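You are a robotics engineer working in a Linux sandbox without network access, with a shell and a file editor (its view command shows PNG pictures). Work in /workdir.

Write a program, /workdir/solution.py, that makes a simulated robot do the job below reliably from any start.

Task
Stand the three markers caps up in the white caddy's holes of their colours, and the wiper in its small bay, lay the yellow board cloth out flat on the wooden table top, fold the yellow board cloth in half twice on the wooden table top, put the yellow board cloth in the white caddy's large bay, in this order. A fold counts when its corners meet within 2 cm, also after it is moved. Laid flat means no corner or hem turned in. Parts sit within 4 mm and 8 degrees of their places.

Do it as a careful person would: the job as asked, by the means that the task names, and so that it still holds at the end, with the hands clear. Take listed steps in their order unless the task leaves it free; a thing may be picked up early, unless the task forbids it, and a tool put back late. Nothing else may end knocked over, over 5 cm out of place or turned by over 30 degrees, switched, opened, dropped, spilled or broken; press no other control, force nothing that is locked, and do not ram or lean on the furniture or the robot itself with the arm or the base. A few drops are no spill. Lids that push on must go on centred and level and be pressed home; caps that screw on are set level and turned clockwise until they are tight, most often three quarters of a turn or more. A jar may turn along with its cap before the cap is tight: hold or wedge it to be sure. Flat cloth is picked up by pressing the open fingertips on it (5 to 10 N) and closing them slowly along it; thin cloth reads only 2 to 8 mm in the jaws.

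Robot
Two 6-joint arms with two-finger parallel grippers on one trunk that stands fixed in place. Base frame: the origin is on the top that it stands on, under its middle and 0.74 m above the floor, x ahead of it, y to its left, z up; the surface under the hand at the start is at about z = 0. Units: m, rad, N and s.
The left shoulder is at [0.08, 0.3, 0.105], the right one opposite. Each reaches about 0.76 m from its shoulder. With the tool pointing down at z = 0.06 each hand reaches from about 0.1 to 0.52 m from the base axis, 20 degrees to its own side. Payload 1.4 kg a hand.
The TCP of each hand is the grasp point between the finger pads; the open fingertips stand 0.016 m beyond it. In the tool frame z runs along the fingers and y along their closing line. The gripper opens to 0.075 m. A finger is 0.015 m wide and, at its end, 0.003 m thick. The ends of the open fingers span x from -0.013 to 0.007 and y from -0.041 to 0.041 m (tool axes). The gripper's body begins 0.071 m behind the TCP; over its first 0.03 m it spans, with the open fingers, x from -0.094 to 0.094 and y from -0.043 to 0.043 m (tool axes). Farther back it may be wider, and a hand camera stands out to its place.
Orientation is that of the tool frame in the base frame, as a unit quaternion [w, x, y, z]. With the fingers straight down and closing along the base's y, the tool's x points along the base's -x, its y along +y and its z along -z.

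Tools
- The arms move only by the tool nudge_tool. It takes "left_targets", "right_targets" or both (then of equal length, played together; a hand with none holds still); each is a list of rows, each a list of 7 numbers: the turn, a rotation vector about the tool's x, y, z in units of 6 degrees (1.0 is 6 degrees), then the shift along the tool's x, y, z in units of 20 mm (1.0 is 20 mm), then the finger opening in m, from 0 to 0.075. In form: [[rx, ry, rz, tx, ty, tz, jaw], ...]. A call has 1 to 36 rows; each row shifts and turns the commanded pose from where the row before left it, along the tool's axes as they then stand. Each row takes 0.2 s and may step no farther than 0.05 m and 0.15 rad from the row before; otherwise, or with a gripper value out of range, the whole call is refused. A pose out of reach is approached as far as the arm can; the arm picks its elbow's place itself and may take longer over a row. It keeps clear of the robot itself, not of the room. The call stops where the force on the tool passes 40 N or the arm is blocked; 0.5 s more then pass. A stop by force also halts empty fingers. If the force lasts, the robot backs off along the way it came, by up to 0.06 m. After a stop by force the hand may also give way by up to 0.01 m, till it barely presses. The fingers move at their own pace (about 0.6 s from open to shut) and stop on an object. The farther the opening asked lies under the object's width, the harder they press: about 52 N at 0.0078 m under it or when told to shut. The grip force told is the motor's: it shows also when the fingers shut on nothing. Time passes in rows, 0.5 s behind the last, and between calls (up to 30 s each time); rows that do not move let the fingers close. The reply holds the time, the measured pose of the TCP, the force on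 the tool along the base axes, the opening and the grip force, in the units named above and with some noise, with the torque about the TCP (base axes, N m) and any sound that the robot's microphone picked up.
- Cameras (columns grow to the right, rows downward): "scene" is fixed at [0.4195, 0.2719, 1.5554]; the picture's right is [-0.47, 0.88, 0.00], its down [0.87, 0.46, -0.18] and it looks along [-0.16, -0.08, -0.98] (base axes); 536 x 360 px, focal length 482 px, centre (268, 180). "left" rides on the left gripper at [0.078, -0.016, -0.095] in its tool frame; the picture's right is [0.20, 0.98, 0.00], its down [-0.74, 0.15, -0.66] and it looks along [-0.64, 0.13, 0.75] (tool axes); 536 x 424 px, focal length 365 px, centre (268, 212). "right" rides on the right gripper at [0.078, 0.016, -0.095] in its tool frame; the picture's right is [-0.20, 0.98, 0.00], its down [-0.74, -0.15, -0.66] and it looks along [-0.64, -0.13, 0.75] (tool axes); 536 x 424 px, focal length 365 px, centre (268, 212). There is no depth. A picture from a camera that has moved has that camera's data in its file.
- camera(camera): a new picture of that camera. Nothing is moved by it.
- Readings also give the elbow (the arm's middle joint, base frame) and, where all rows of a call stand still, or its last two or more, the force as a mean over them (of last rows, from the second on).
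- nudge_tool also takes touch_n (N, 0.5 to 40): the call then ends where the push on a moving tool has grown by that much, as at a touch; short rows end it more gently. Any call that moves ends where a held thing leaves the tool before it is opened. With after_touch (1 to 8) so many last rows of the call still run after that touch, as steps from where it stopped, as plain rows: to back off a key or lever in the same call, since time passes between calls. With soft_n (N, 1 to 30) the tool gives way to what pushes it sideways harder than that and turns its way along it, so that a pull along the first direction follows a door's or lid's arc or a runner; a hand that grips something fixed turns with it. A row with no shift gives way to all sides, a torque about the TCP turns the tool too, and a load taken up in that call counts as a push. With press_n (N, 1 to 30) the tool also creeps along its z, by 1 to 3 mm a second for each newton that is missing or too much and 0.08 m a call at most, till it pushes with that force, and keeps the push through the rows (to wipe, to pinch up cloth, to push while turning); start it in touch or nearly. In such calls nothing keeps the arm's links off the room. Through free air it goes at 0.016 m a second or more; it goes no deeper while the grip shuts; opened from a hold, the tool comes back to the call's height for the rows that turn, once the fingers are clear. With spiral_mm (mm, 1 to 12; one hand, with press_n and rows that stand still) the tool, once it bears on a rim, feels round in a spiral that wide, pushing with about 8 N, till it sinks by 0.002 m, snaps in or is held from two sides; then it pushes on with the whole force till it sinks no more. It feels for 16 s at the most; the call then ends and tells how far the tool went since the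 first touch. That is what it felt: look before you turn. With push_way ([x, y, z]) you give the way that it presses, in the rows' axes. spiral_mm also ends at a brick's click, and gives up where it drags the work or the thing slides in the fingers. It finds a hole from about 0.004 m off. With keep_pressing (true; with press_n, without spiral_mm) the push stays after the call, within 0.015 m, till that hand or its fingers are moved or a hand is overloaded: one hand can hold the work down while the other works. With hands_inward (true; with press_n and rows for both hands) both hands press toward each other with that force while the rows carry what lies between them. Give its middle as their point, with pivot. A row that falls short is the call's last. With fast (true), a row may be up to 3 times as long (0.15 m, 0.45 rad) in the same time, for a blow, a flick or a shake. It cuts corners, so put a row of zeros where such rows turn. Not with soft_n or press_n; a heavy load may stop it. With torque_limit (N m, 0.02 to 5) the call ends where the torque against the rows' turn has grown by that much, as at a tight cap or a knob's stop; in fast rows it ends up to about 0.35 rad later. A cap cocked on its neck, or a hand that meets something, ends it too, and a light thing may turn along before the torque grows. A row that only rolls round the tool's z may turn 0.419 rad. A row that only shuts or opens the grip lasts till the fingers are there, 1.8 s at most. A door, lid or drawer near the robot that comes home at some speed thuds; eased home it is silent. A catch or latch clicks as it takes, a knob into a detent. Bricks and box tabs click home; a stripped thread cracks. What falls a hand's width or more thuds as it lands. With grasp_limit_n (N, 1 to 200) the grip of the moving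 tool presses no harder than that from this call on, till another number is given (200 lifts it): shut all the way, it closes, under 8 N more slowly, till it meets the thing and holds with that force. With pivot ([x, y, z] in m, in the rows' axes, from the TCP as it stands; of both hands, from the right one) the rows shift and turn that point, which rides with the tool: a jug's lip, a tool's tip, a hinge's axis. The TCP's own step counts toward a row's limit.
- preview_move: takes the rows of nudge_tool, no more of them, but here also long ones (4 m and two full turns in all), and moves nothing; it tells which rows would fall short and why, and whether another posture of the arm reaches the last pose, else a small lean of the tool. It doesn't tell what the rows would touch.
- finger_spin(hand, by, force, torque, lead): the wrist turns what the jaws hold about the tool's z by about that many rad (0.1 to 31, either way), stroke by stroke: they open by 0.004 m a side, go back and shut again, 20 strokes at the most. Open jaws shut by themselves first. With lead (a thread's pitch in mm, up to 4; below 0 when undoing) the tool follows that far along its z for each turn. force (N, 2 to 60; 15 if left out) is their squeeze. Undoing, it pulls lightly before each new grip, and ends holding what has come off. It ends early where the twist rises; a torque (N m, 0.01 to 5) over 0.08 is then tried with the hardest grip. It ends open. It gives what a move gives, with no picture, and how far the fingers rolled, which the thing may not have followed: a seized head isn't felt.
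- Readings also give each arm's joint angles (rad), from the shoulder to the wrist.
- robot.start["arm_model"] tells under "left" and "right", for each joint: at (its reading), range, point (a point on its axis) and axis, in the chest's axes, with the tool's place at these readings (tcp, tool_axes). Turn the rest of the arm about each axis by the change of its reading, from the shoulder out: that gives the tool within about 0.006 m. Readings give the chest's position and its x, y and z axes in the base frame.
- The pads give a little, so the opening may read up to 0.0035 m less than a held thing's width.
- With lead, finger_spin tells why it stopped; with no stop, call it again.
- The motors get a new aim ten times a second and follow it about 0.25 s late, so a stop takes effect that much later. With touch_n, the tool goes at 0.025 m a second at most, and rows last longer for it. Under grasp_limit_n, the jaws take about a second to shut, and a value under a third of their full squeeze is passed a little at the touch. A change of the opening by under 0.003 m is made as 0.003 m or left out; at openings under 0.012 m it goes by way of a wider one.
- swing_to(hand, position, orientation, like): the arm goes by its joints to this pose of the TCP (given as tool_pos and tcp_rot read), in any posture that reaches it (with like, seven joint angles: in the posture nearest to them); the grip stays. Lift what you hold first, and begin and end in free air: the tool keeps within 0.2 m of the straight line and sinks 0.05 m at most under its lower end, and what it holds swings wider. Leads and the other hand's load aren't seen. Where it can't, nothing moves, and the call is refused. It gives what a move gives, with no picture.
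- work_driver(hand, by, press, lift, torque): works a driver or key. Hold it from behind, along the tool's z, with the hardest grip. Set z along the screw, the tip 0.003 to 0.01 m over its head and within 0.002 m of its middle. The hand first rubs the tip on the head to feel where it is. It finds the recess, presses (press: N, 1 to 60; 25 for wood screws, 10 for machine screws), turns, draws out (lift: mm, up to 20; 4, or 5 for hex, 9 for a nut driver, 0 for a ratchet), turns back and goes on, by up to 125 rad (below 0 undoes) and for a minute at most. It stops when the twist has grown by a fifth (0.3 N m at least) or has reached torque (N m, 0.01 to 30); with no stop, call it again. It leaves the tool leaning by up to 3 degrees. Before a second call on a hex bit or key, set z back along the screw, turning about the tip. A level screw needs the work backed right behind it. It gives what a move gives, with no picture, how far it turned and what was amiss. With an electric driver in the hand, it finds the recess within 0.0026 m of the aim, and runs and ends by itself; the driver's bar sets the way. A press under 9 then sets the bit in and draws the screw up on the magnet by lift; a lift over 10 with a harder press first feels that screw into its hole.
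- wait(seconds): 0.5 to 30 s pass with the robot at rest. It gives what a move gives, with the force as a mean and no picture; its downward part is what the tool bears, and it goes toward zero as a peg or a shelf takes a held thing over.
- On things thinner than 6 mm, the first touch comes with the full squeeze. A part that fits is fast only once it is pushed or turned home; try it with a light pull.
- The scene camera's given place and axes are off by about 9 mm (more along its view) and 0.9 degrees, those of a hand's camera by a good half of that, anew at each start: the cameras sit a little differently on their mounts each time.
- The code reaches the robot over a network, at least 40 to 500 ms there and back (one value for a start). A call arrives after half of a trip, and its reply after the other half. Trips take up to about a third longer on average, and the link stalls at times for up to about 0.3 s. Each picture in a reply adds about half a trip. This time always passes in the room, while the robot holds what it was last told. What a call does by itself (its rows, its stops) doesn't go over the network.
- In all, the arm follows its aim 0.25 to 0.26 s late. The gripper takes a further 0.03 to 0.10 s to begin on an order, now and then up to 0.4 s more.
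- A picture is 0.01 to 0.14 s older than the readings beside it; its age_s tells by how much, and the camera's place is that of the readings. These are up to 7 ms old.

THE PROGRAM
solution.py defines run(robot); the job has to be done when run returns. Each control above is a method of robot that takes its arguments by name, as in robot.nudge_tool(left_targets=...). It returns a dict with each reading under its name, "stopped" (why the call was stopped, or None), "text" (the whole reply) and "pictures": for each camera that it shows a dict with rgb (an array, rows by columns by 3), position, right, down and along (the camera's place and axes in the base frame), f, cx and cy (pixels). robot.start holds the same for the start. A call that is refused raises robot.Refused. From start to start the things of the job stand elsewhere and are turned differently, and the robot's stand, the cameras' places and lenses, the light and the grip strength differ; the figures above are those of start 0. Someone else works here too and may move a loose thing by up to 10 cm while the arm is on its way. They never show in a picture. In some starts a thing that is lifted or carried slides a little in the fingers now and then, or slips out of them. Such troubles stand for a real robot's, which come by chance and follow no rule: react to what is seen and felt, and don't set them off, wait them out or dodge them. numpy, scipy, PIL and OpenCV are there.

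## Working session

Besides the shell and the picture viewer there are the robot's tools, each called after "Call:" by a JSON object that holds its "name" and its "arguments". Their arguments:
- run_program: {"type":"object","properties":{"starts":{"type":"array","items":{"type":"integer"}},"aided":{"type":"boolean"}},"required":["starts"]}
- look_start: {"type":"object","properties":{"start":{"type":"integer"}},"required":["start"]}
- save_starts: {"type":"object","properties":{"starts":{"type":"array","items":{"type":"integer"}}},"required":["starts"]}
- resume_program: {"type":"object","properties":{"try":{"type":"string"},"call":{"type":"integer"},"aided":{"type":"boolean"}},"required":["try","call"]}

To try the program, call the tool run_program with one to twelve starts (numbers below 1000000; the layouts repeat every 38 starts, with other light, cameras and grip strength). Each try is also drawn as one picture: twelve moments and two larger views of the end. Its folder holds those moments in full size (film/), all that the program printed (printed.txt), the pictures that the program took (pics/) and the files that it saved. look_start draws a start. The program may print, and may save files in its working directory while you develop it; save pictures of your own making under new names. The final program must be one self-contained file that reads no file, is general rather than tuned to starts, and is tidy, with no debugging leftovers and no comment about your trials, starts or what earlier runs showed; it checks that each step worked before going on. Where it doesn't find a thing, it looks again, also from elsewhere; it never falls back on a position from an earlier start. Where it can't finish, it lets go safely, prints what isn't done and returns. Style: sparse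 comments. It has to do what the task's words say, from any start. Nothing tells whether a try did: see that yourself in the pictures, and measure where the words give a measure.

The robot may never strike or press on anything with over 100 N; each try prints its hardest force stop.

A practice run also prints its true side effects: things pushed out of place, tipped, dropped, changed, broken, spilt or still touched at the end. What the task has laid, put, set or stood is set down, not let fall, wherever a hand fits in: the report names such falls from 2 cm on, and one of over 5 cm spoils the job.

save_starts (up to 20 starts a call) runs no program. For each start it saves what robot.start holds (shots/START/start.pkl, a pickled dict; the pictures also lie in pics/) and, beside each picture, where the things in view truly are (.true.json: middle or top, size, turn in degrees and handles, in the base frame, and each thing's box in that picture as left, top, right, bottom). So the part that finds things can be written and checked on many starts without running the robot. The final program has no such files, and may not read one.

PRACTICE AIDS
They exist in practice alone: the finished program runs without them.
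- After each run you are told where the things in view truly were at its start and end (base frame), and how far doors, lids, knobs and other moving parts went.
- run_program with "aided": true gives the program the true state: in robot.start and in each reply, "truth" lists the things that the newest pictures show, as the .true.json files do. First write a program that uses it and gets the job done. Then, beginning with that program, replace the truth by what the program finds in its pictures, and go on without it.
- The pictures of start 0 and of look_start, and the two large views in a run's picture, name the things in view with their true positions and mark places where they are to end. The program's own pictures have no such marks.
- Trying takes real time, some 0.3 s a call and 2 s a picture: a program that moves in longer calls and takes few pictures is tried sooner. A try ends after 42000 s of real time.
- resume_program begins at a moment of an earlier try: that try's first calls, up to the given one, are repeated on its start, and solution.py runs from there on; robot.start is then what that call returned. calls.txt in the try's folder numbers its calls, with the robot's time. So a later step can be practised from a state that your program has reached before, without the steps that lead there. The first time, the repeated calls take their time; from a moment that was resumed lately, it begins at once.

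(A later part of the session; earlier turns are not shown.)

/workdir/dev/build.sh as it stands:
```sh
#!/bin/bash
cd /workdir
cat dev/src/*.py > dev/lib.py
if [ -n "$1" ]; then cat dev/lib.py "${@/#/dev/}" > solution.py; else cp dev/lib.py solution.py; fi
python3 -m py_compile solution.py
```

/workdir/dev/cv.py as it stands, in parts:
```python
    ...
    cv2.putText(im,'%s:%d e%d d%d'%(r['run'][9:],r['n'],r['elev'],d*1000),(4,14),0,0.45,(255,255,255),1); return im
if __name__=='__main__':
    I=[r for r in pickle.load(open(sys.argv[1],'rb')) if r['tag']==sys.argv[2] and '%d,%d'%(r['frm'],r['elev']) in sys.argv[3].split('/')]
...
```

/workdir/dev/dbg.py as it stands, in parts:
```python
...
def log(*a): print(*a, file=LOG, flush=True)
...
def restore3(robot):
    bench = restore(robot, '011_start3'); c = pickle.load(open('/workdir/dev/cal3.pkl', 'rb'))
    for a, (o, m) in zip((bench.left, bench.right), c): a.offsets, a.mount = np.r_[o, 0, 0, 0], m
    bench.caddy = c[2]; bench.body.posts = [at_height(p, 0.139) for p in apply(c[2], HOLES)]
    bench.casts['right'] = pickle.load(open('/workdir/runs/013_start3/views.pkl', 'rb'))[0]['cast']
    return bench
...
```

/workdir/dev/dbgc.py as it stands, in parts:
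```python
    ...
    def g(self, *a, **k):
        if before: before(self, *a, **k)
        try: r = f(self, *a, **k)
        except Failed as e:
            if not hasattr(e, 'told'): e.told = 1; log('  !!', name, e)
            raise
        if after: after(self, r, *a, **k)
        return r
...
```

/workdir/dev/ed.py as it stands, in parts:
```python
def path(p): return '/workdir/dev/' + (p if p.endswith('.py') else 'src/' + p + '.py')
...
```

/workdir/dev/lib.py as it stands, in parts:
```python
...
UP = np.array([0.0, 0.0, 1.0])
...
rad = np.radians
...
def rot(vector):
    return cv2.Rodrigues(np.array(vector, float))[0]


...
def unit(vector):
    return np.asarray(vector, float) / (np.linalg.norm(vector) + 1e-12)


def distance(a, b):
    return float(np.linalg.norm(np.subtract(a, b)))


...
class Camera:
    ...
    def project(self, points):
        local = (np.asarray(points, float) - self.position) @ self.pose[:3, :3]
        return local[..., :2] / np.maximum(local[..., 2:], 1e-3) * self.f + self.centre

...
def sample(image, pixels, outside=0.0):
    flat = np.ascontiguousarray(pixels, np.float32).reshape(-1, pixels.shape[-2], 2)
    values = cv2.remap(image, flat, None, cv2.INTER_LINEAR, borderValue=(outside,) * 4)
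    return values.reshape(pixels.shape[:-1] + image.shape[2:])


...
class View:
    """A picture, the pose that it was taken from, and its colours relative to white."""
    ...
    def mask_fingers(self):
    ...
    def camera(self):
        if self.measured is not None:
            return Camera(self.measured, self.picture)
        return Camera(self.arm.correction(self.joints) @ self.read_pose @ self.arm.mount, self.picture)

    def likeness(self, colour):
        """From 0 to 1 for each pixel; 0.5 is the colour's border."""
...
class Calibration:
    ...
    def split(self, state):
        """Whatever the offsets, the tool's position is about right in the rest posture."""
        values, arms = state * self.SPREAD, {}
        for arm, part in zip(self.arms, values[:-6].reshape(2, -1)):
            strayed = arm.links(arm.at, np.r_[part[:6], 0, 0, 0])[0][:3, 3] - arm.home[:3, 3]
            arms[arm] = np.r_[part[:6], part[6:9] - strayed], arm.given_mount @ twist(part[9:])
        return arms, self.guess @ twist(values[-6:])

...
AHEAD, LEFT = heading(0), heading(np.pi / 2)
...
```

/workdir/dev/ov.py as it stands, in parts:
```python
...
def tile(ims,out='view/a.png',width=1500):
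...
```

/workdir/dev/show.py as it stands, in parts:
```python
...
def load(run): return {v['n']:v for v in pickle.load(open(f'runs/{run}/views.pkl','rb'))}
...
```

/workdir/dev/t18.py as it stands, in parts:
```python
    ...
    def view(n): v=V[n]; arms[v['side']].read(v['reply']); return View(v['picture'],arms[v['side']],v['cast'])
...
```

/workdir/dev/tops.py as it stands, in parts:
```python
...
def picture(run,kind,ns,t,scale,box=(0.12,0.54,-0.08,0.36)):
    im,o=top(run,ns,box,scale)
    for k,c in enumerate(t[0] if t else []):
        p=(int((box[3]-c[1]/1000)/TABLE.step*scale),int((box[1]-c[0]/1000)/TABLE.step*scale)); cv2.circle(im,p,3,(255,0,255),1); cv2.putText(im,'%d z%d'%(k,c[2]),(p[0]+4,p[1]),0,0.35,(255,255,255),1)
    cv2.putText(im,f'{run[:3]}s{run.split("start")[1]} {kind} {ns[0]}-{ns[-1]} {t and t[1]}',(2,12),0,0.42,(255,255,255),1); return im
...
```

```bash
cd /workdir; cat dev/src/c_vision.py | head -130; cat dev/ov.py | head -30; python3 - <<'E'
import pickle
from collections import Counter
I=pickle.load(open('dev/cu_075.pkl','rb')); print(Counter((i['tag'],i['side'],i['frm'],i['elev']) for i in I))
E
```

```text
WOOD = np.array([0.17, 0.0, -0.31])
COLOURS = ("red", "green", "blue")
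FINGERTIP = np.array([0.0055, 0.0016, 0.0165])
FINGER_FACES = (
    [(0.006, 0, 0.017), (0.006, 0.0035, 0.017), (0.006, 0.0075, -0.01), (0.005, 0.026, -0.047), (0.008, 0.027, -0.085),
     (0.008, 0, -0.085)],
    [(0.006, 0, 0.017), (-0.006, 0, 0.015), (-0.0215, 0, -0.002), (-0.043, 0, -0.038), (-0.045, 0, -0.07),
     (0.008, 0, -0.085)])


def sample(image, pixels, outside=0.0):
    flat = np.ascontiguousarray(pixels, np.float32).reshape(-1, pixels.shape[-2], 2)
    values = cv2.remap(image, flat, None, cv2.INTER_LINEAR, borderValue=(outside,) * 4)
    return values.reshape(pixels.shape[:-1] + image.shape[2:])


def finger_points(points, width, sign):
    return (np.array(points, float) + [0, width / 2, 0]) * [1, sign, 1]


class View:
    """A picture, the pose that it was taken from, and its colours relative to white."""

    def __init__(self, picture, arm=None, cast=None):
        self.picture, self.arm = picture, arm
        self.grey = cv2.GaussianBlur(picture["rgb"].astype(np.float32), (0, 0), 0.6)
        self.log = np.log(self.grey + 4) - np.float32(0 if cast is None else cast)
        self.clear = np.ones(self.grey.shape[:2], np.float32)
        self.measured = given_pose(picture) if arm is None else None
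        if arm is not None:
            self.joints, self.width = arm.joints, arm.width
            self.read_pose = given_pose(picture) @ inverse(arm.given_mount)
            self.mask_fingers()

    def mask_fingers(self):
        fingers = np.zeros(self.clear.shape, np.uint8)
        for sign in (-1, 1):
            for face in FINGER_FACES:
                outline = self.tool_camera.project(finger_points(face, self.width, sign))
                cv2.fillPoly(fingers, [np.round(outline).astype(np.int32)], 1)
        fingers[int(self.tool_camera.project([0.022, 0.0, -0.071])[1]):] = 1
        self.clear = np.float32(1 - cv2.dilate(fingers, np.ones((7, 7), np.uint8)))

    def hide(self, points, radius):
        """Marks as out of sight what lies behind balls around these points."""
        camera = self.camera
        for point in points:
            depth = (point - camera.position) @ camera.pose[:3, 2]
            if depth > radius + 0.005:
                cv2.circle(self.clear, np.round(camera.project(point)).astype(int).tolist(), int(radius * camera.f / depth), 0, -1)

    def without(self, colour):
        """This view with all that has the colour marked as out of sight."""
        view = copy(self)
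        view.clear = self.clear * (cv2.dilate(self.likeness(colour), np.ones((9, 9), np.uint8)) < 0.5)
        return view

    @property
    def tool_camera(self):
        return Camera(self.arm.mount, self.picture)

    @property
    def camera(self):
        if self.measured is not None:
            return Camera(self.measured, self.picture)
        return Camera(self.arm.correction(self.joints) @ self.read_pose @ self.arm.mount, self.picture)

    def likeness(self, colour):
        """From 0 to 1 for each pixel; 0.5 is the colour's border."""
        a, b = self.log[..., 0] - self.log[..., 1], self.log[..., 2] - self.log[..., 1]
        margin = {
            "red": lambda: np.minimum(a + 0.7 * b, a - b) - 0.3,
            "green": lambda: -a - np.maximum(b, 0) * 1.5 - 0.22,
            "blue": lambda: b - np.maximum(a, 0) - 0.25,
            "orange": lambda: np.minimum(a - 0.37, -b - 0.25),
            "yellow": lambda: -b - 1.2 * np.maximum(np.abs(a - 0.14) - 0.08, 0) - 0.55,
            "yellowish": lambda: np.minimum(2 * a - b - 0.4, -b - 0.2),
            "wood": lambda: 0.17 - np.hypot(a - WOOD[0], b - WOOD[2]),
            "white": lambda: 0.16 - np.hypot(a, b),
        }[colour]()
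        return np.float32(np.clip(0.5 + 2.5 * margin, 0, 1))

    def blobs(self, colour, z, smallest, largest):
        """Outlines, on the plane at height z, of the patches of a colour with an area in this range."""
        mask = np.uint8(self.likeness(colour) * self.clear > 0.5)
        mask = cv2.morphologyEx(mask, cv2.MORPH_CLOSE, np.ones((3, 3), np.uint8))
        camera, found = self.camera, []
        for contour in cv2.findContours(mask, cv2.RETR_EXTERNAL, cv2.CHAIN_APPROX_NONE)[0]:
            if len(contour) >= 6:
                blob = Blob(contour[:, 0], camera, z)
                blob.cut = bool(sample(self.clear, blob.pixels[:, None] + [[2, 0], [-2, 0], [0, 2], [0, -2]]).min() < 0.5)
                if smallest < blob.area < largest:
                    found.append(blob)
        return found


def find_fingertip(brightness, expected):
    """The pixel of the dark finger's tip near the expected one, or None."""
    x, y = np.round(expected).astype(int)
    if y < 50 or not 50 < x < brightness.shape[1] - 50:
        return None
    window = cv2.resize(brightness[y - 50:y + 70, x - 50:x + 50], None, fx=4, fy=4)
    dark, light = np.percentile(window, 3), np.median(window[:60])
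    labels = ndimage.label(window < 0.6 * dark + 0.4 * light)[0]
    if light < 1.6 * dark or not labels[-1].any():
        return None
    rows, columns = np.nonzero(labels == np.bincount(labels[-1])[1:].argmax() + 1)
    top = columns[rows < rows.min() + 12]
    if rows.min() < 8 or np.ptp(top) > 56 or np.ptp(columns[rows < rows.min() + 60]) > 110:
        return None
    return np.array([(top.mean() + 0.5) / 4 + x - 50.5, rows.min() / 4 + y - 50.5])


class Blob:
    def __init__(self, pixels, camera, z):
        self.pixels, self.cut = pixels, False
        self.outline = camera.on_plane(pixels, z)
        moments = cv2.moments(np.float32(self.outline[:, :2] * 1000))
        total = max(moments["m00"], 1e-6)
        self.area = total * 1e-6
        self.centre = np.array([moments["m10"] / total / 1000, moments["m01"] / total / 1000, z])
        self.axis = 0.5 * np.arctan2(2 * moments["mu11"], moments["mu20"] - moments["mu02"])


class Plan:
    """A grid on the table, for top views."""

    def __init__(self, x_range, y_range, step):
import numpy as np, cv2
from PIL import Image
def overlay(view,cam,items,scale=2,box=None,gain=1.4):
    from lib import apply, inverse
    im=cv2.resize(np.clip(view.picture['rgb']*gain,0,255).astype(np.uint8),None,fx=scale,fy=scale,interpolation=cv2.INTER_CUBIC)
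    U=[]
    for model,pose in items:
        u=cam.project(apply(pose,model(apply(inverse(pose),cam.position))[0])); U.append(u)
        for p in u: cv2.circle(im,tuple(np.round((p+0.5)*scale-0.5).astype(int).tolist()),1,(255,0,255),-1)
    if box=='auto':
        U=np.concatenate(U); a=np.maximum(U.min(0)-12,0); b=U.max(0)+12; box=(*a,*b)
    if box is not None: b=(np.array(box)*scale).astype(int); im=im[b[1]:b[3],b[0]:b[2]]
    return im
def tile(ims,out='view/a.png',width=1500):
    x=y=h=0; P=[]
    for im in ims:
        if x+im.shape[1]>width and x>0: x=0;y+=h;h=0
        P.append((x,y)); x+=im.shape[1]+2; h=max(h,im.shape[0]+2)
    W=Image.new('RGB',(max(p[0]+i.shape[1] for p,i in zip(P,ims)),y+h))
    for p,im in zip(P,ims): W.paste(Image.fromarray(im),p)
    W.save(out)
Counter({('fold_once', 'r', -45, 50): 23, ('fold_once', 'l', 68, 35): 23, ('fold_once', 'l', 57, 50): 23, ('fold_once', 'r', -45, 35): 16, ('fold_again', 'r', -75, 30): 10, ('fold_again', 'r', -40, 52): 9, ('fold_again', 'r', -45, 37): 8, ('stow', 'l', -45, 42): 7, ('stow', 'l', -45, 58): 7, ('fold_again', 'r', -45, 25): 4})
```

```bash
cd /workdir; python3 dev/cv.py dev/cu_075.pkl fold_again -45,37/-40,52 0 24; ls runs/075_start95/pics | head -5; ls runs/075_start95/pics | wc -l
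```

```text
000_left.json
000_left.png
000_right.json
000_right.png
000_scene.json
278
```

View /workdir/view/a.png

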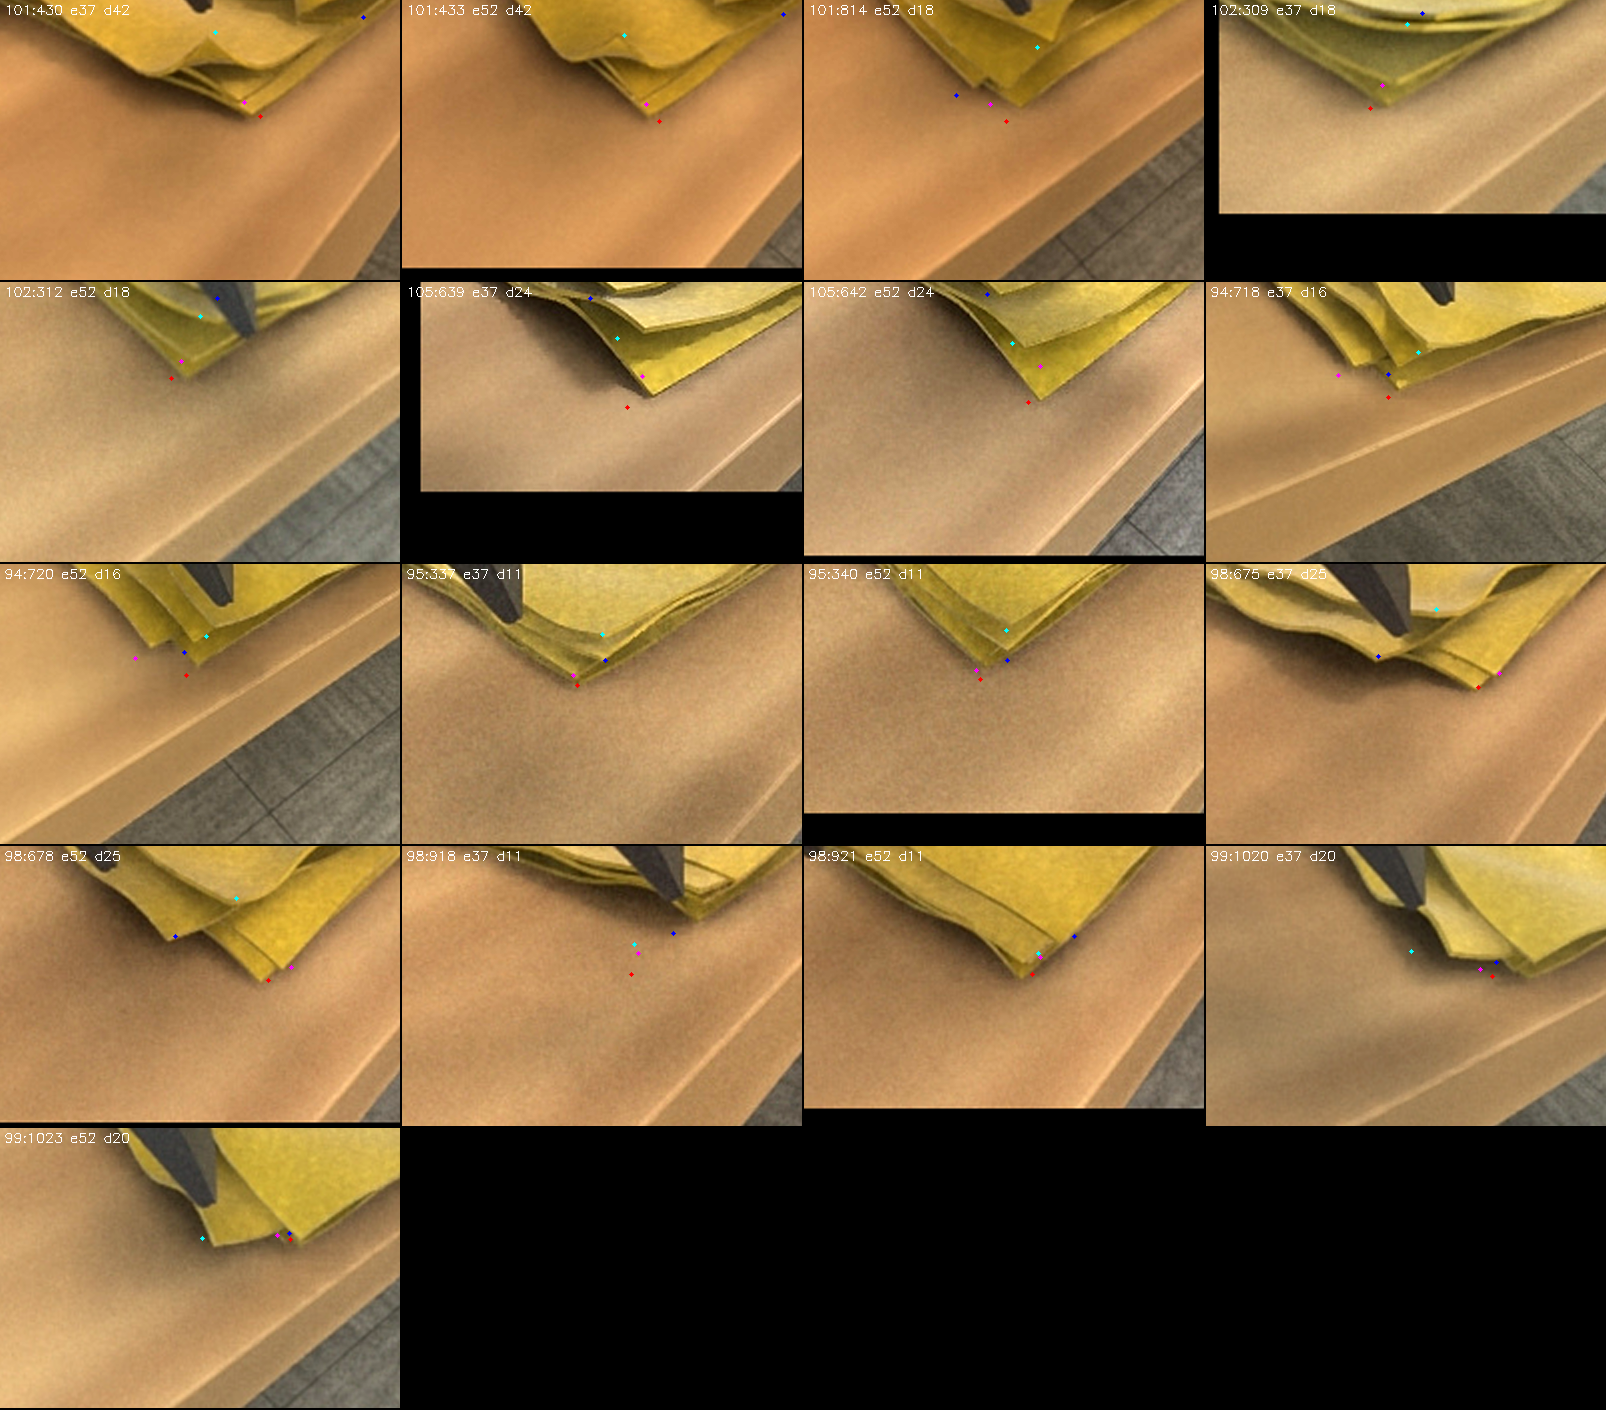

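```bash
cd /workdir
cat > dev/pl.py <<'E'
import sys,pickle,numpy as np; sys.path.insert(0,'/workdir/dev'); from lib import *; from ov import tile
class FakeArm: pass
def view_of(r):
    v=r['v']; V=View(v['picture'],None,v['cast']); V.measured=v['camera']
    a=FakeArm(); a.mount=v['mount']; V.arm=a; V.width=v['width']; V.mask_fingers(); return V
STEP=0.0005
def ways(r): return -AHEAD, (-LEFT if r['tag']=='fold_once' and r['side']=='l' else LEFT)
def rect(r,V):
    a,b=ways(r); s=np.arange(-0.025,0.06,STEP)
    P=r['point']+s[:,None,None]*a+s[None,:,None]*b; pix=V.camera.project(P)
    L=np.log(V.picture['rgb'][...,:2].astype(np.float32).sum(2)+8)
    return sample(L,pix), sample(V.likeness('yellow'),pix), sample(V.clear,pix), pix, P
def bank(sig=1.3,lng=5.0):
    y,x=np.indices((31,31))-15.; out=[]
    for t in rad(np.arange(0,180,10)):
        u=(x*np.cos(t)+y*np.sin(t))/sig; v=(-x*np.sin(t)+y*np.cos(t))/lng; g=np.exp(-(u*u+v*v)/2)
        e=g*(u*u-1); e-=g*e.sum()/g.sum(); o=g*(u**3-3*u)
        o2=g*u*np.exp(-u*u/8); w=np.exp(-(u*u/4+v*v)/2)*u; o2=o2-w*(o2*u).sum()/(w*u).sum()
        out.append((np.float32(e/np.abs(e).sum()),np.float32(o2/np.abs(o2).sum())))
    return out
B=bank()
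def energy(L): return np.array([np.hypot(cv2.filter2D(L,-1,e),cv2.filter2D(L,-1,o)) for e,o in B])
def near(r):
    C=r['C']; C=C[np.linalg.norm((C-r['point'])[:,:2],axis=1)<.12]; return C[np.argsort(C[:,2])]
def dist(r):
    C=near(r); return max([distance(a,b) for a in C for b in C] or [0])
if __name__=='__main__':
    I=[r for r in pickle.load(open(sys.argv[1],'rb')) if r['tag'] in sys.argv[2].split('/') and '%d,%d'%(r['frm'],r['elev']) in sys.argv[3].split('/')]
    a=int(sys.argv[4]) if len(sys.argv)>4 else 0; n=int(sys.argv[5]) if len(sys.argv)>5 else 16; ims=[]
    for r in I[a:a+n]:
        V=view_of(r); L,Y,K,pix,P=rect(r,V); E=energy(L).max(0); m=(Y>.5)&(K>.99); noise=np.percentile(E[m],25)
        rgb=sample(V.picture['rgb'],pix); rgb=np.clip(rgb*min(2.5,220/np.percentile(rgb,98)),0,255).astype(np.uint8)
        e=np.clip(E/0.03*255,0,255).astype(np.uint8); e=np.dstack([e,e,np.where(m,e,90).astype(np.uint8)])
        im=cv2.resize(np.ascontiguousarray(np.hstack([rgb,e])),None,fx=1.18,fy=1.18)
        cv2.putText(im,'%s:%d e%d d%d n%.4f'%(r['run'][9:],r['n'],r['elev'],dist(r)*1000,noise),(4,14),0,0.45,(255,255,255),1); ims.append(im)
    tile(ims,width=1620)
E
dev/build.sh dbg.py dbgc.py exp_w3.py >/dev/null; python3 dev/pl.py dev/cu_075.pkl fold_again/stow -40,52/-45,58/-45,42 0 24
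```

```text
(no output)
```

View /workdir/view/a.png

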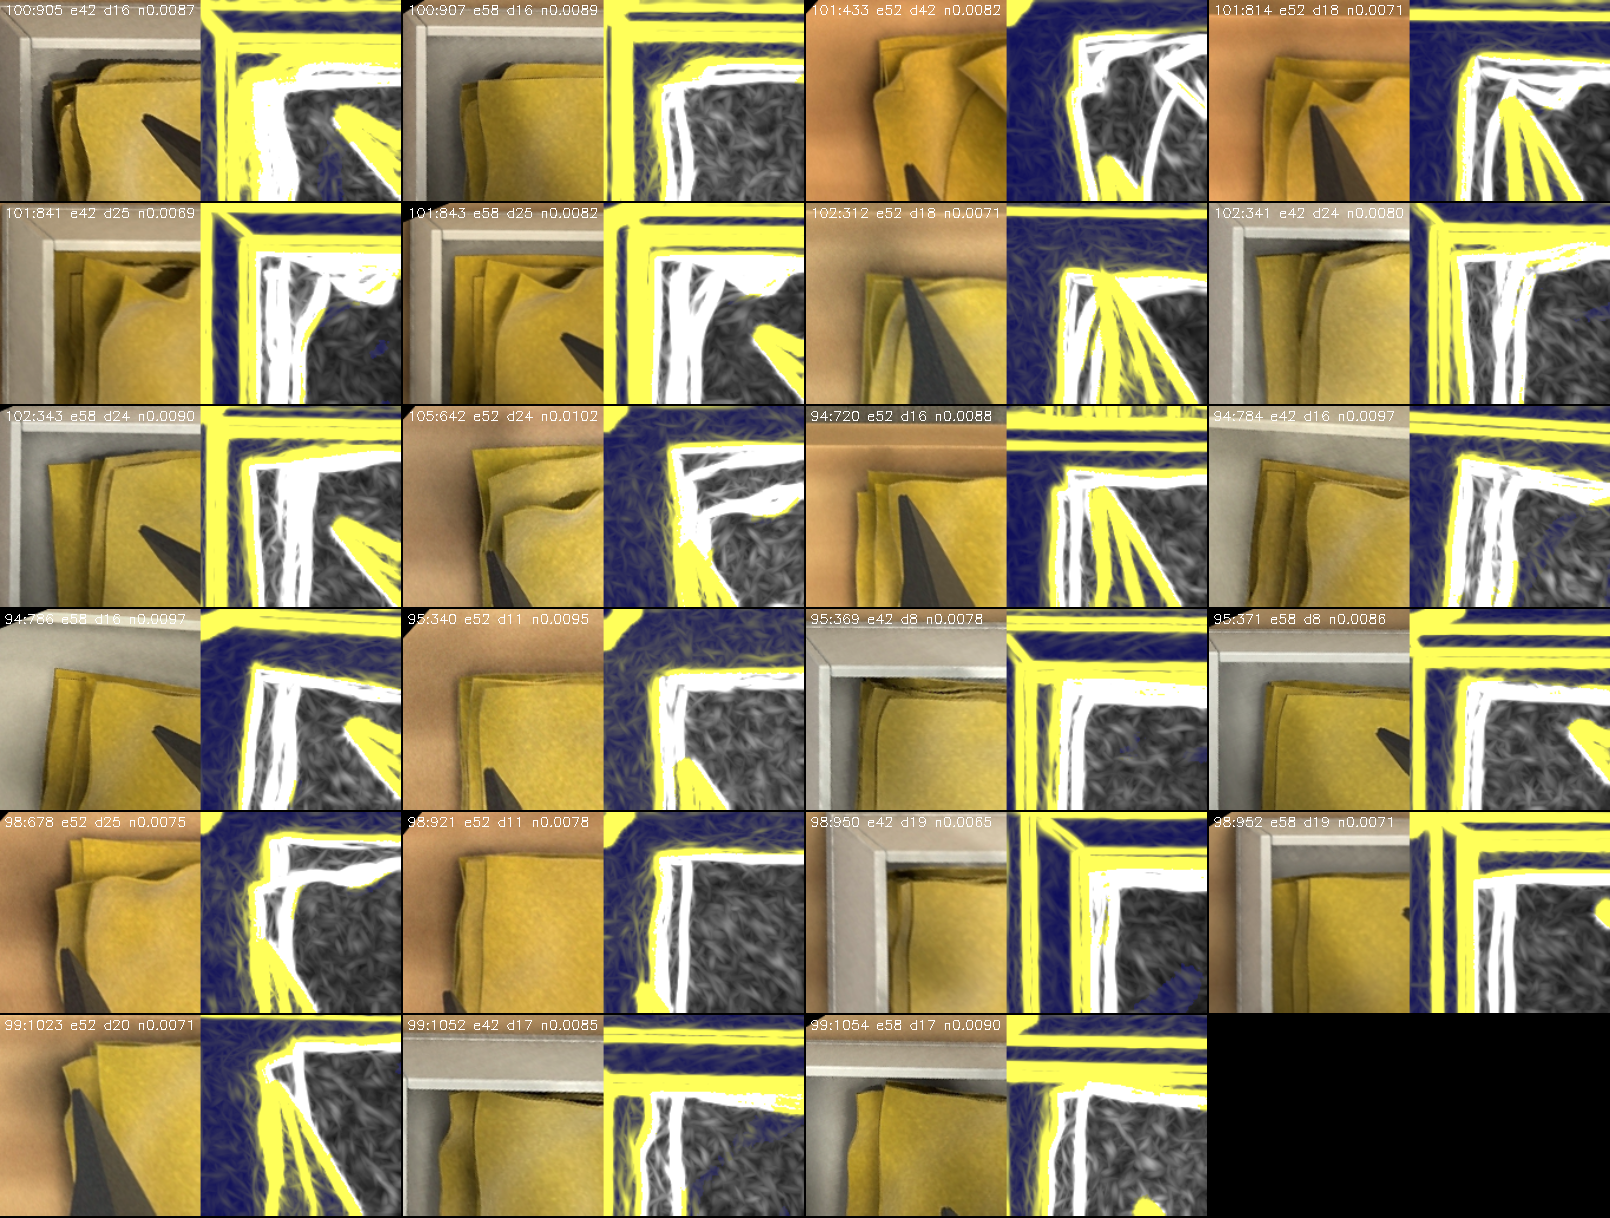

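```bash
cd /workdir; cat > dev/pl2.py <<'E'
import sys; sys.path.insert(0,'/workdir/dev'); from pl import *
DBG={}
def line_strength(image):
    fine = image - cv2.GaussianBlur(image, (0, 0), 2.5)
    return np.max([np.hypot(*(cv2.filter2D(fine, -1, cv2.getGaborKernel((25, 25), 1.3, angle, 6, 0.3, phase)) for phase in (0, np.pi / 2)))
                   for angle in rad(np.arange(0, 180, 15))], 0)
def corner_spread(view, point, ways, K=3.0, H=0.007, G=4):
    steps = np.arange(-0.03, 0.06, 0.0005)
    cells = point + steps[:, None, None] * ways[0] + steps[:, None] * ways[1]
    pixels = view.camera.project(cells)
    clear = sample(view.clear, pixels) > 0.99
    cloth = ndimage.binary_opening(clear & (sample(view.likeness("yellow"), pixels) > 0.5), iterations=1)
    strength = line_strength(sample(view.log[..., :2].mean(2), pixels))
    noise=np.percentile(strength[cloth], 25)
    labels = ndimage.label(ndimage.binary_opening(clear & (strength < K * noise), iterations=2))[0]
    inner = labels[-45:, -45:]
    top = labels == np.bincount(inner[inner > 0]).argmax()
    for _ in range(G):
        level = ndimage.maximum_filter(np.where(top, strength, 0), 3)
        top |= (level > 0) & (strength > level)
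    labels = ndimage.label(cloth | top)[0]
    cloth = labels == labels[top][0]
    inward = unit(ways[0] + ways[1])
    tips = [cells[cloth][np.argmin(cells[cloth] @ rot(turn * UP) @ inward)] for turn in rad([-28, 0, 28])]
    ups = [cells[top][np.argmin(cells[top] @ rot(turn * UP) @ inward)] for turn in rad([0])]
    ray = point - view.camera.position
    lift = ray / ray[2] * H
    D = max(max(distance(u + lift, t) for u in ups for t in tips), distance(tips[0], tips[-1]))
    DBG.update(cells=cells,pixels=pixels,top=top,cloth=cloth,tips=tips,ups=ups,strength=strength,noise=noise,clear=clear)
    return D
def show(r,V,D):
    d=DBG; rgb=sample(V.picture['rgb'],d['pixels']); rgb=np.clip(rgb*min(2.5,220/np.percentile(rgb,98)),0,255).astype(np.uint8); s=1.48
    im=cv2.resize(rgb,None,fx=s,fy=s)
    for m,c in ((d['cloth'],(255,0,255)),(d['top'],(0,120,255))):
        cv2.drawContours(im,cv2.findContours(cv2.resize(np.uint8(m),None,fx=s,fy=s),cv2.RETR_EXTERNAL,cv2.CHAIN_APPROX_NONE)[0],-1,c,1)
    for pts,c in ((d['tips'],(255,0,0)),(d['ups'],(0,255,255))):
        for p in pts:
            i,j=np.unravel_index(np.linalg.norm(d['cells']-p,axis=2).argmin(),d['top'].shape); cv2.circle(im,(int(j*s),int(i*s)),3,c,-1)
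    cv2.putText(im,'%s:%d e%d true%d est%d'%(r['run'][9:],r['n'],r['elev'],dist(r)*1000,D*1000),(4,14),0,0.45,(255,255,255),1); return im
if __name__=='__main__':
    I=[r for r in pickle.load(open(sys.argv[1],'rb')) if r['tag'] in sys.argv[2].split('/') and '%d,%d'%(r['frm'],r['elev']) in sys.argv[3].split('/')]
    a=int(sys.argv[4]) if len(sys.argv)>4 else 0; n=int(sys.argv[5]) if len(sys.argv)>5 else 16; ims=[]
    for r in I[a:a+n]:
        V=view_of(r); D=corner_spread(V,r['point'],ways(r),H=0.003 if r['tag']=='fold_once' else .007); ims.append(show(r,V,D))
    tile(ims,width=1620)
E
python3 dev/pl2.py dev/cu_075.pkl fold_again/stow -40,52/-45,58/-45,42 0 24
```

```text
(no output)
```

View /workdir/view/a.png

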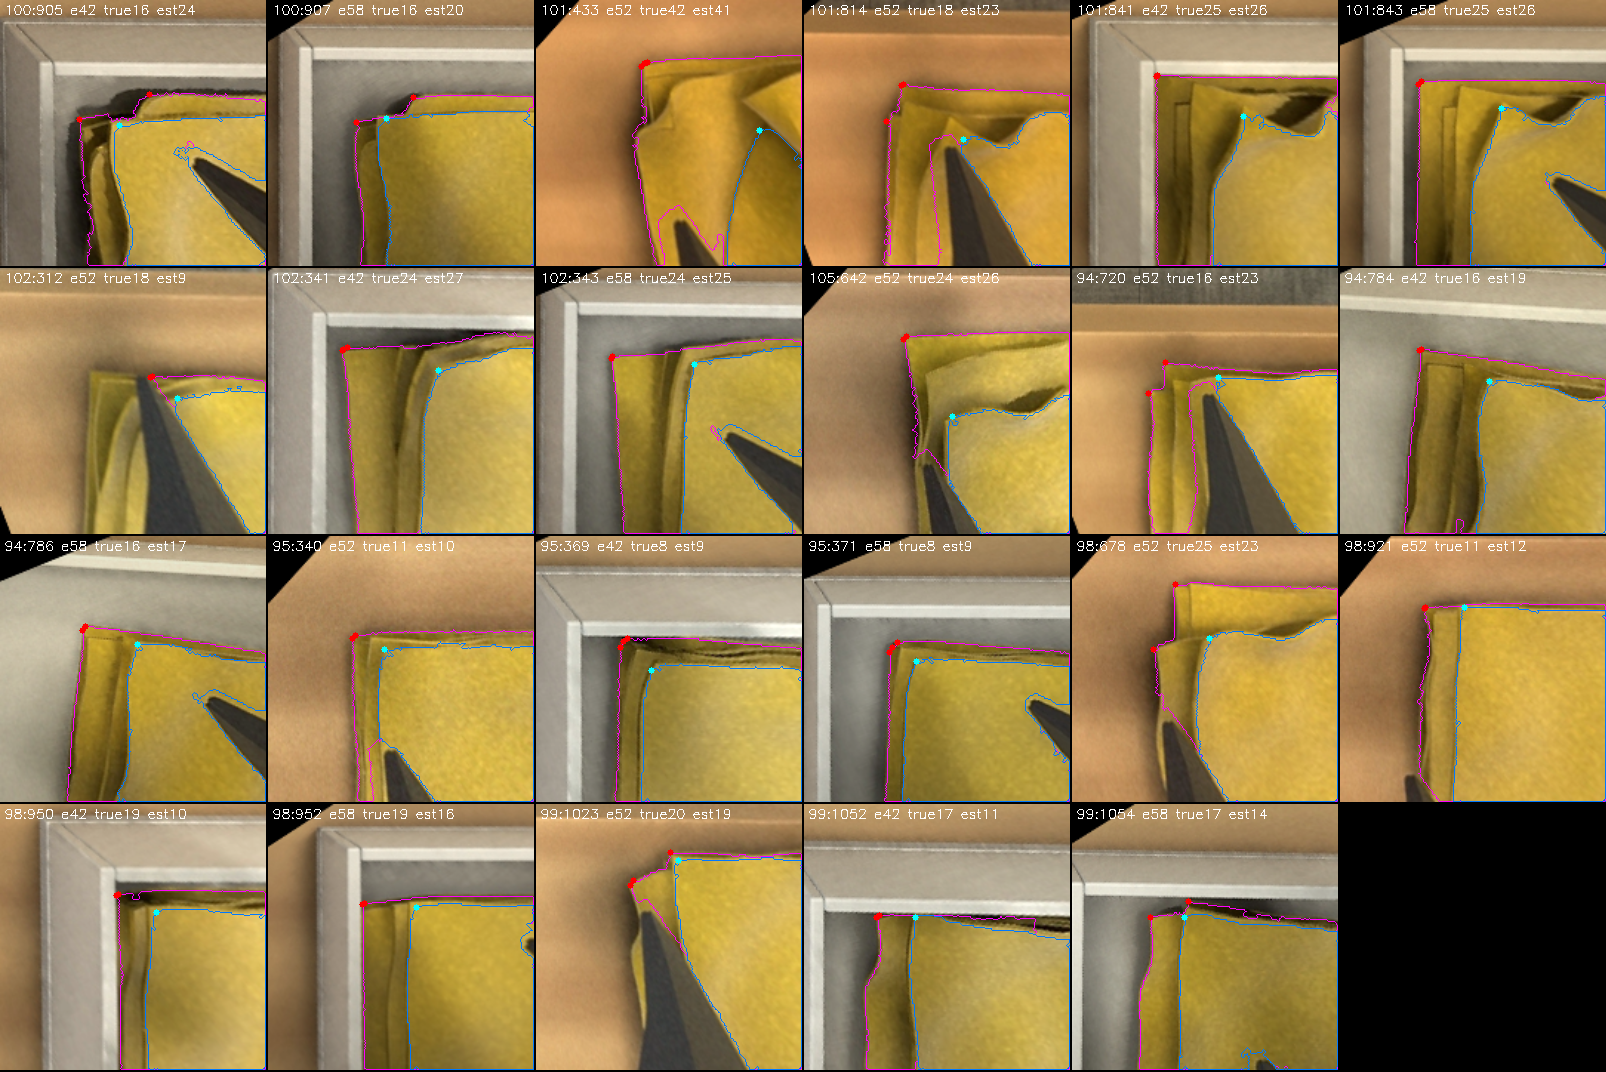

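```bash
cd /workdir; python3 dev/pl2.py dev/cu_075.pkl fold_once -45,50/57,50 0 46; python3 - <<'E'
from PIL import Image
im=Image.open('/workdir/view/a.png'); print(im.size); im.resize((im.width*3//4,im.height*3//4),Image.LANCZOS).save('/workdir/view/a.png')
E
```

```text
(1606, 2144)
```

View /workdir/view/a.png

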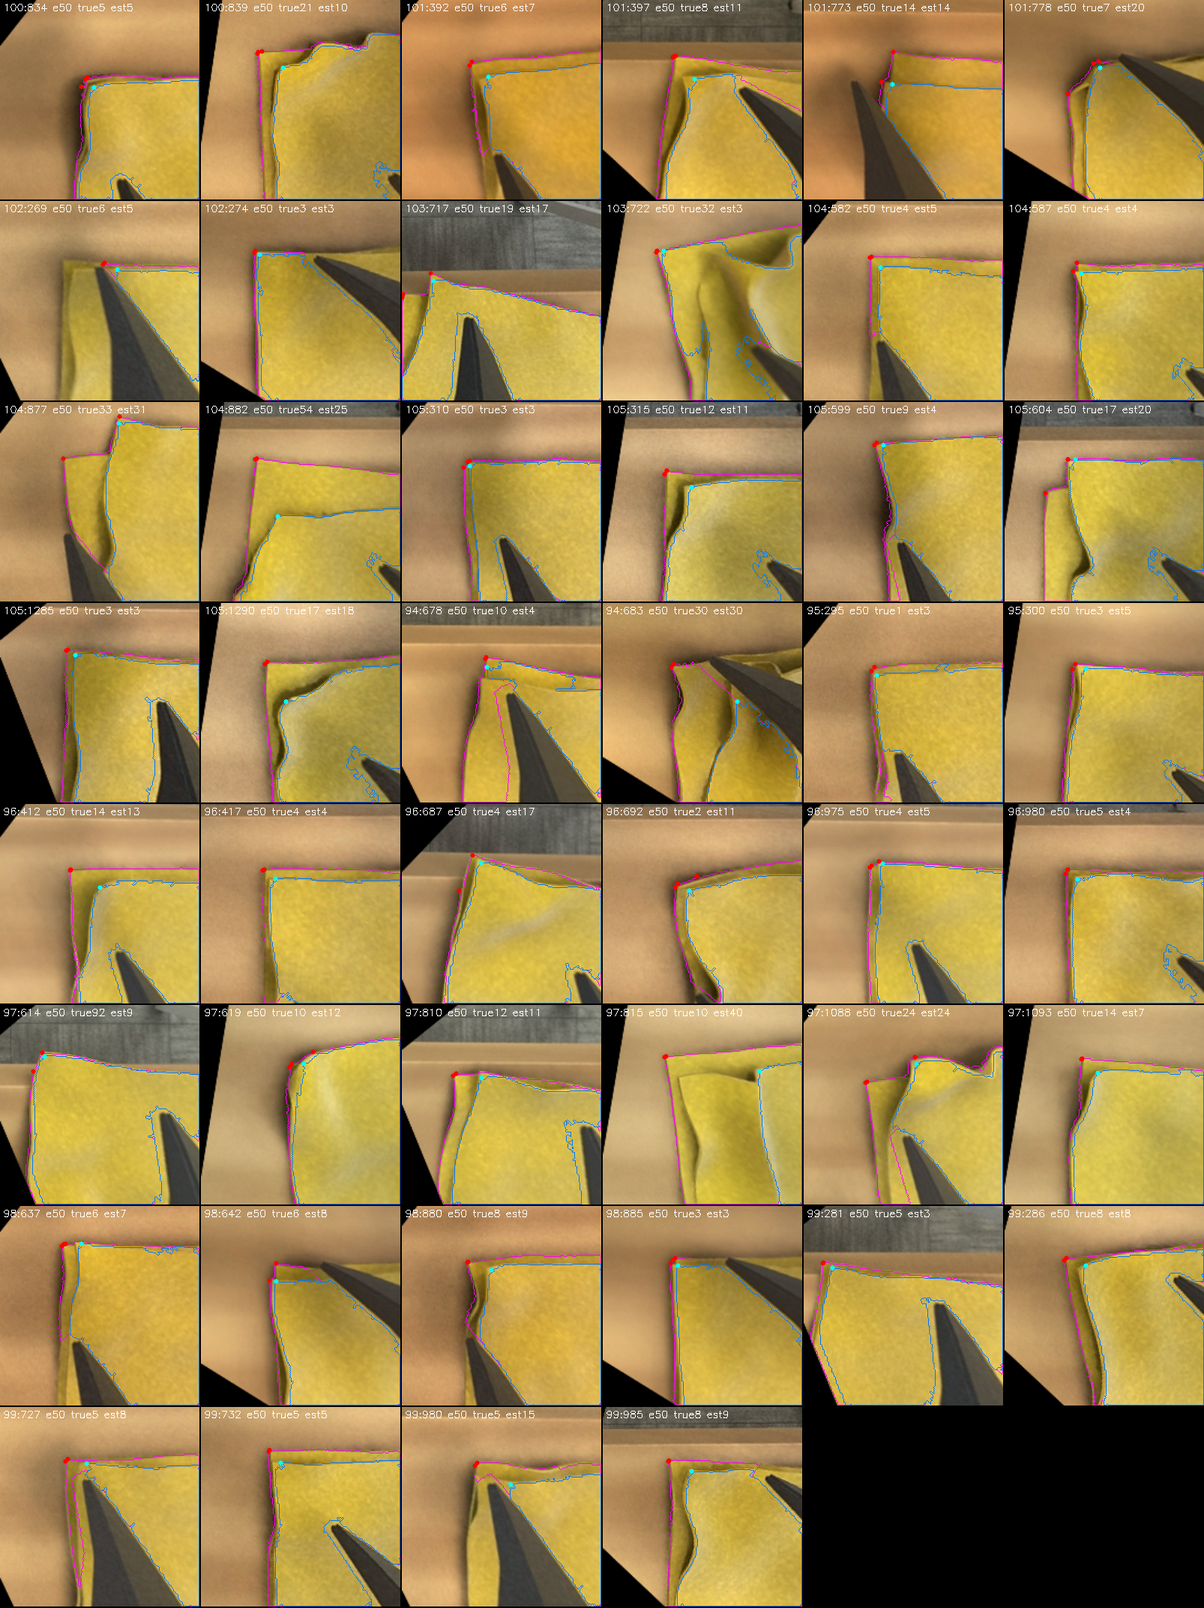

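```bash
cd /workdir
grep -h '!!' runs/075_start*/log.txt | cut -c1-110 | sed 's/\[.*\]//' | sort | uniq -c | sort -rn; grep -n -B14 -m1 '!! hover an arm' runs/075_start100/log.txt | cut -c1-260;  grep -n -B12 -m1 '!! hover an arm' runs/075_start105/log.txt | cut -c1-260; grep -n -B12 -m1 '!! hover an arm' runs/075_start99/log.txt | cut -c1-260
```

```text
     16   !! hover an arm was stopped on its way: the arm fell short
      8   !! catch the hanging corner was not caught
      6   !! carry the arm fell short
      5   !! put_away time
      5   !! carry the cloth slipped out
      4   !! spread the fingers closed on nothing
      4   !! seat_wiper the wiper did not go in
      3   !! hover the cloth has moved
      3   !! fold_over a layer was left behind
      1   !! unfurl the fingers closed on nothing
      1   !! shovel the finger did not get under the cloth
      1   !! pick_wiper the wiper has moved
      1   !! measure an arm was stopped on its way: the arm fell short
      1   !! find_tip an arm was stopped on its way: the arm fell short
      1   !! carry stopped in row 1 (left hand): the arm was blocked; the commanded pose is now the measured one
      1   !! carry stopped in row 1 (left hand): the arm was blocked (hand on the other arm); the commanded pose is no
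      1   !! carry stopped in row 1 (left hand): the arm was blocked (arm near the other arm); the commanded pose is n
557-294 t456.6 l15 [254.9 327.9  50.2] w1.4 g53 f-0 roll0.1 r15 [206.7  64.6  44.2] w2.8 g25 f1 roll-5.2   
558-295 t457.9 l1 [261.  329.2  49.5] w40.3 g0 f2 roll0.2   
559-296 t459.2 l3 [257.7 329.4  93.5] w40.3 g0 f-1 roll0.1   
560-297 t461.3 l7 [395.4 162.7 129.7] w74.9 g0 f-4 roll0.2   
561-298 camera left
562-299 t462.9 l3 [312.7 181.  126.4] w74.9 g0 f1 roll0.1   
563-300 camera left
564-301 t464.5 l4 [307.5 105.8 125.9] w74.9 g0 f-2 roll0.1   left hand out of reach, approached as far as the arm can: row 3 (row 3: the arm would meet the other arm; short by 0.011 m and 0.035 rad)
565-302 camera left
566-  TRUTH tip [[[208, 80, 50], [357, 312, 12], [348, 223, 1], [207, 69, 43]], 0.35, 0.073]
567-  tip (array([319,  68]), 'in', 138, np.True_)
568-303 t466.2 l9 [308.  104.9 126.3] w29.0 g0 f0 roll0.2   left hand out of reach, approached as far as the arm can: row 1 (row 1: the arm would meet the other arm; short by 0.004 m and 0.052 rad)
569-304 t467.1 l9 [308.  104.9 126.3] w29.0 g0 f-1 roll0.2   left hand out of reach, approached as far as the arm can: row 1 (row 1: the arm would meet the other arm; short by 0.004 m and 0.052 rad)
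570-305 t468.0 l9 [308.  104.9 126.3] w29.0 g0 f-1 roll0.2   left hand out of reach, approached as far as the arm can: row 1 (row 1: the arm would meet the other arm; short by 0.004 m and 0.052 rad)
571:  !! hover an arm was stopped on its way: the arm fell short
705-380 t539.2 l3 [246.7 323.6  90.5] w40.5 g0 f-1 roll0.1   
706-381 t541.2 l7 [386.  164.8 128.2] w75.0 g0 f-2 roll0.4   
707-382 camera left
708-383 t542.6 l3 [311.  180.1 125. ] w75.0 g0 f2 roll0.1   
709-384 camera left
710-385 t544.0 l3 [308.5 122.3 126.7] w75.0 g0 f-1 roll-0.2   left hand out of reach, approached as far as the arm can: row 3 (row 3: the arm would meet the other arm; short by 0.007 m and 0.017 rad)
711-386 camera left
712-  TRUTH tip [[[210, 70, 20], [362, 311, 1], [337, 386, 1], [337, 89, 1]], 0.43, 0.091]
713-  tip (array([335, 100]), 'in', 136, np.True_)
714-387 t545.4 l9 [308.6 122.4 126.6] w29.3 g0 f-1 roll-0.4   left hand out of reach, approached as far as the arm can: row 1 (row 1: the arm would meet the other arm; short by 0.003 m and 0.052 rad)
715-388 t546.2 l9 [308.6 122.4 126.6] w29.3 g0 f-1 roll-0.4   left hand out of reach, approached as far as the arm can: row 1 (row 1: the arm would meet the other arm; short by 0.002 m and 0.052 rad)
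716-389 t547.0 l9 [308.6 122.3 126.6] w29.3 g0 f-1 roll-0.3   left hand out of reach, approached as far as the arm can: row 1 (row 1: the arm would meet the other arm; short by 0.002 m and 0.052 rad)
717:  !! hover an arm was stopped on its way: the arm fell short
722-421 t616.9 l3 [262.  327.6  85.5] w40.3 g0 f-2 roll-0.0   
723-422 t618.9 l7 [387.8 175.8 129.5] w74.9 g0 f-2 roll-0.1   
724-423 camera left
725-424 t620.4 l3 [318.2 182.8 125.3] w74.9 g0 f1 roll0.2   
726-425 camera left
727-426 t621.8 l3 [314.2 119.4 125. ] w74.9 g0 f-2 roll0.0   
728-427 camera left
729-  TRUTH tip [[[245, 350, 1], [303, 91, 1], [333, 106, 2], [252, 358, 5]], 0.36, 0.041]
730-  tip (array([329, 104]), 'in', 160, np.True_)
731-428 t623.5 l12 [311.4 114.9 125. ] w29.4 g0 f0 roll0.1   left hand out of reach, approached as far as the arm can: row 2 (row 2: the arm would meet the other arm; short by 0.002 m and 0.07 rad)
732-429 t624.4 l11 [311.3 114.8 125. ] w29.4 g0 f-0 roll0.0   left hand out of reach, approached as far as the arm can: row 1 (row 1: the arm would meet the other arm; short by 0.002 m and 0.07 rad)
733-430 t625.4 l11 [311.3 114.8 125. ] w29.4 g0 f-0 roll0.0   left hand out of reach, approached as far as the arm can: row 1 (row 1: the arm would meet the other arm; short by 0.002 m and 0.07 rad)
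734:  !! hover an arm was stopped on its way: the arm fell short
```

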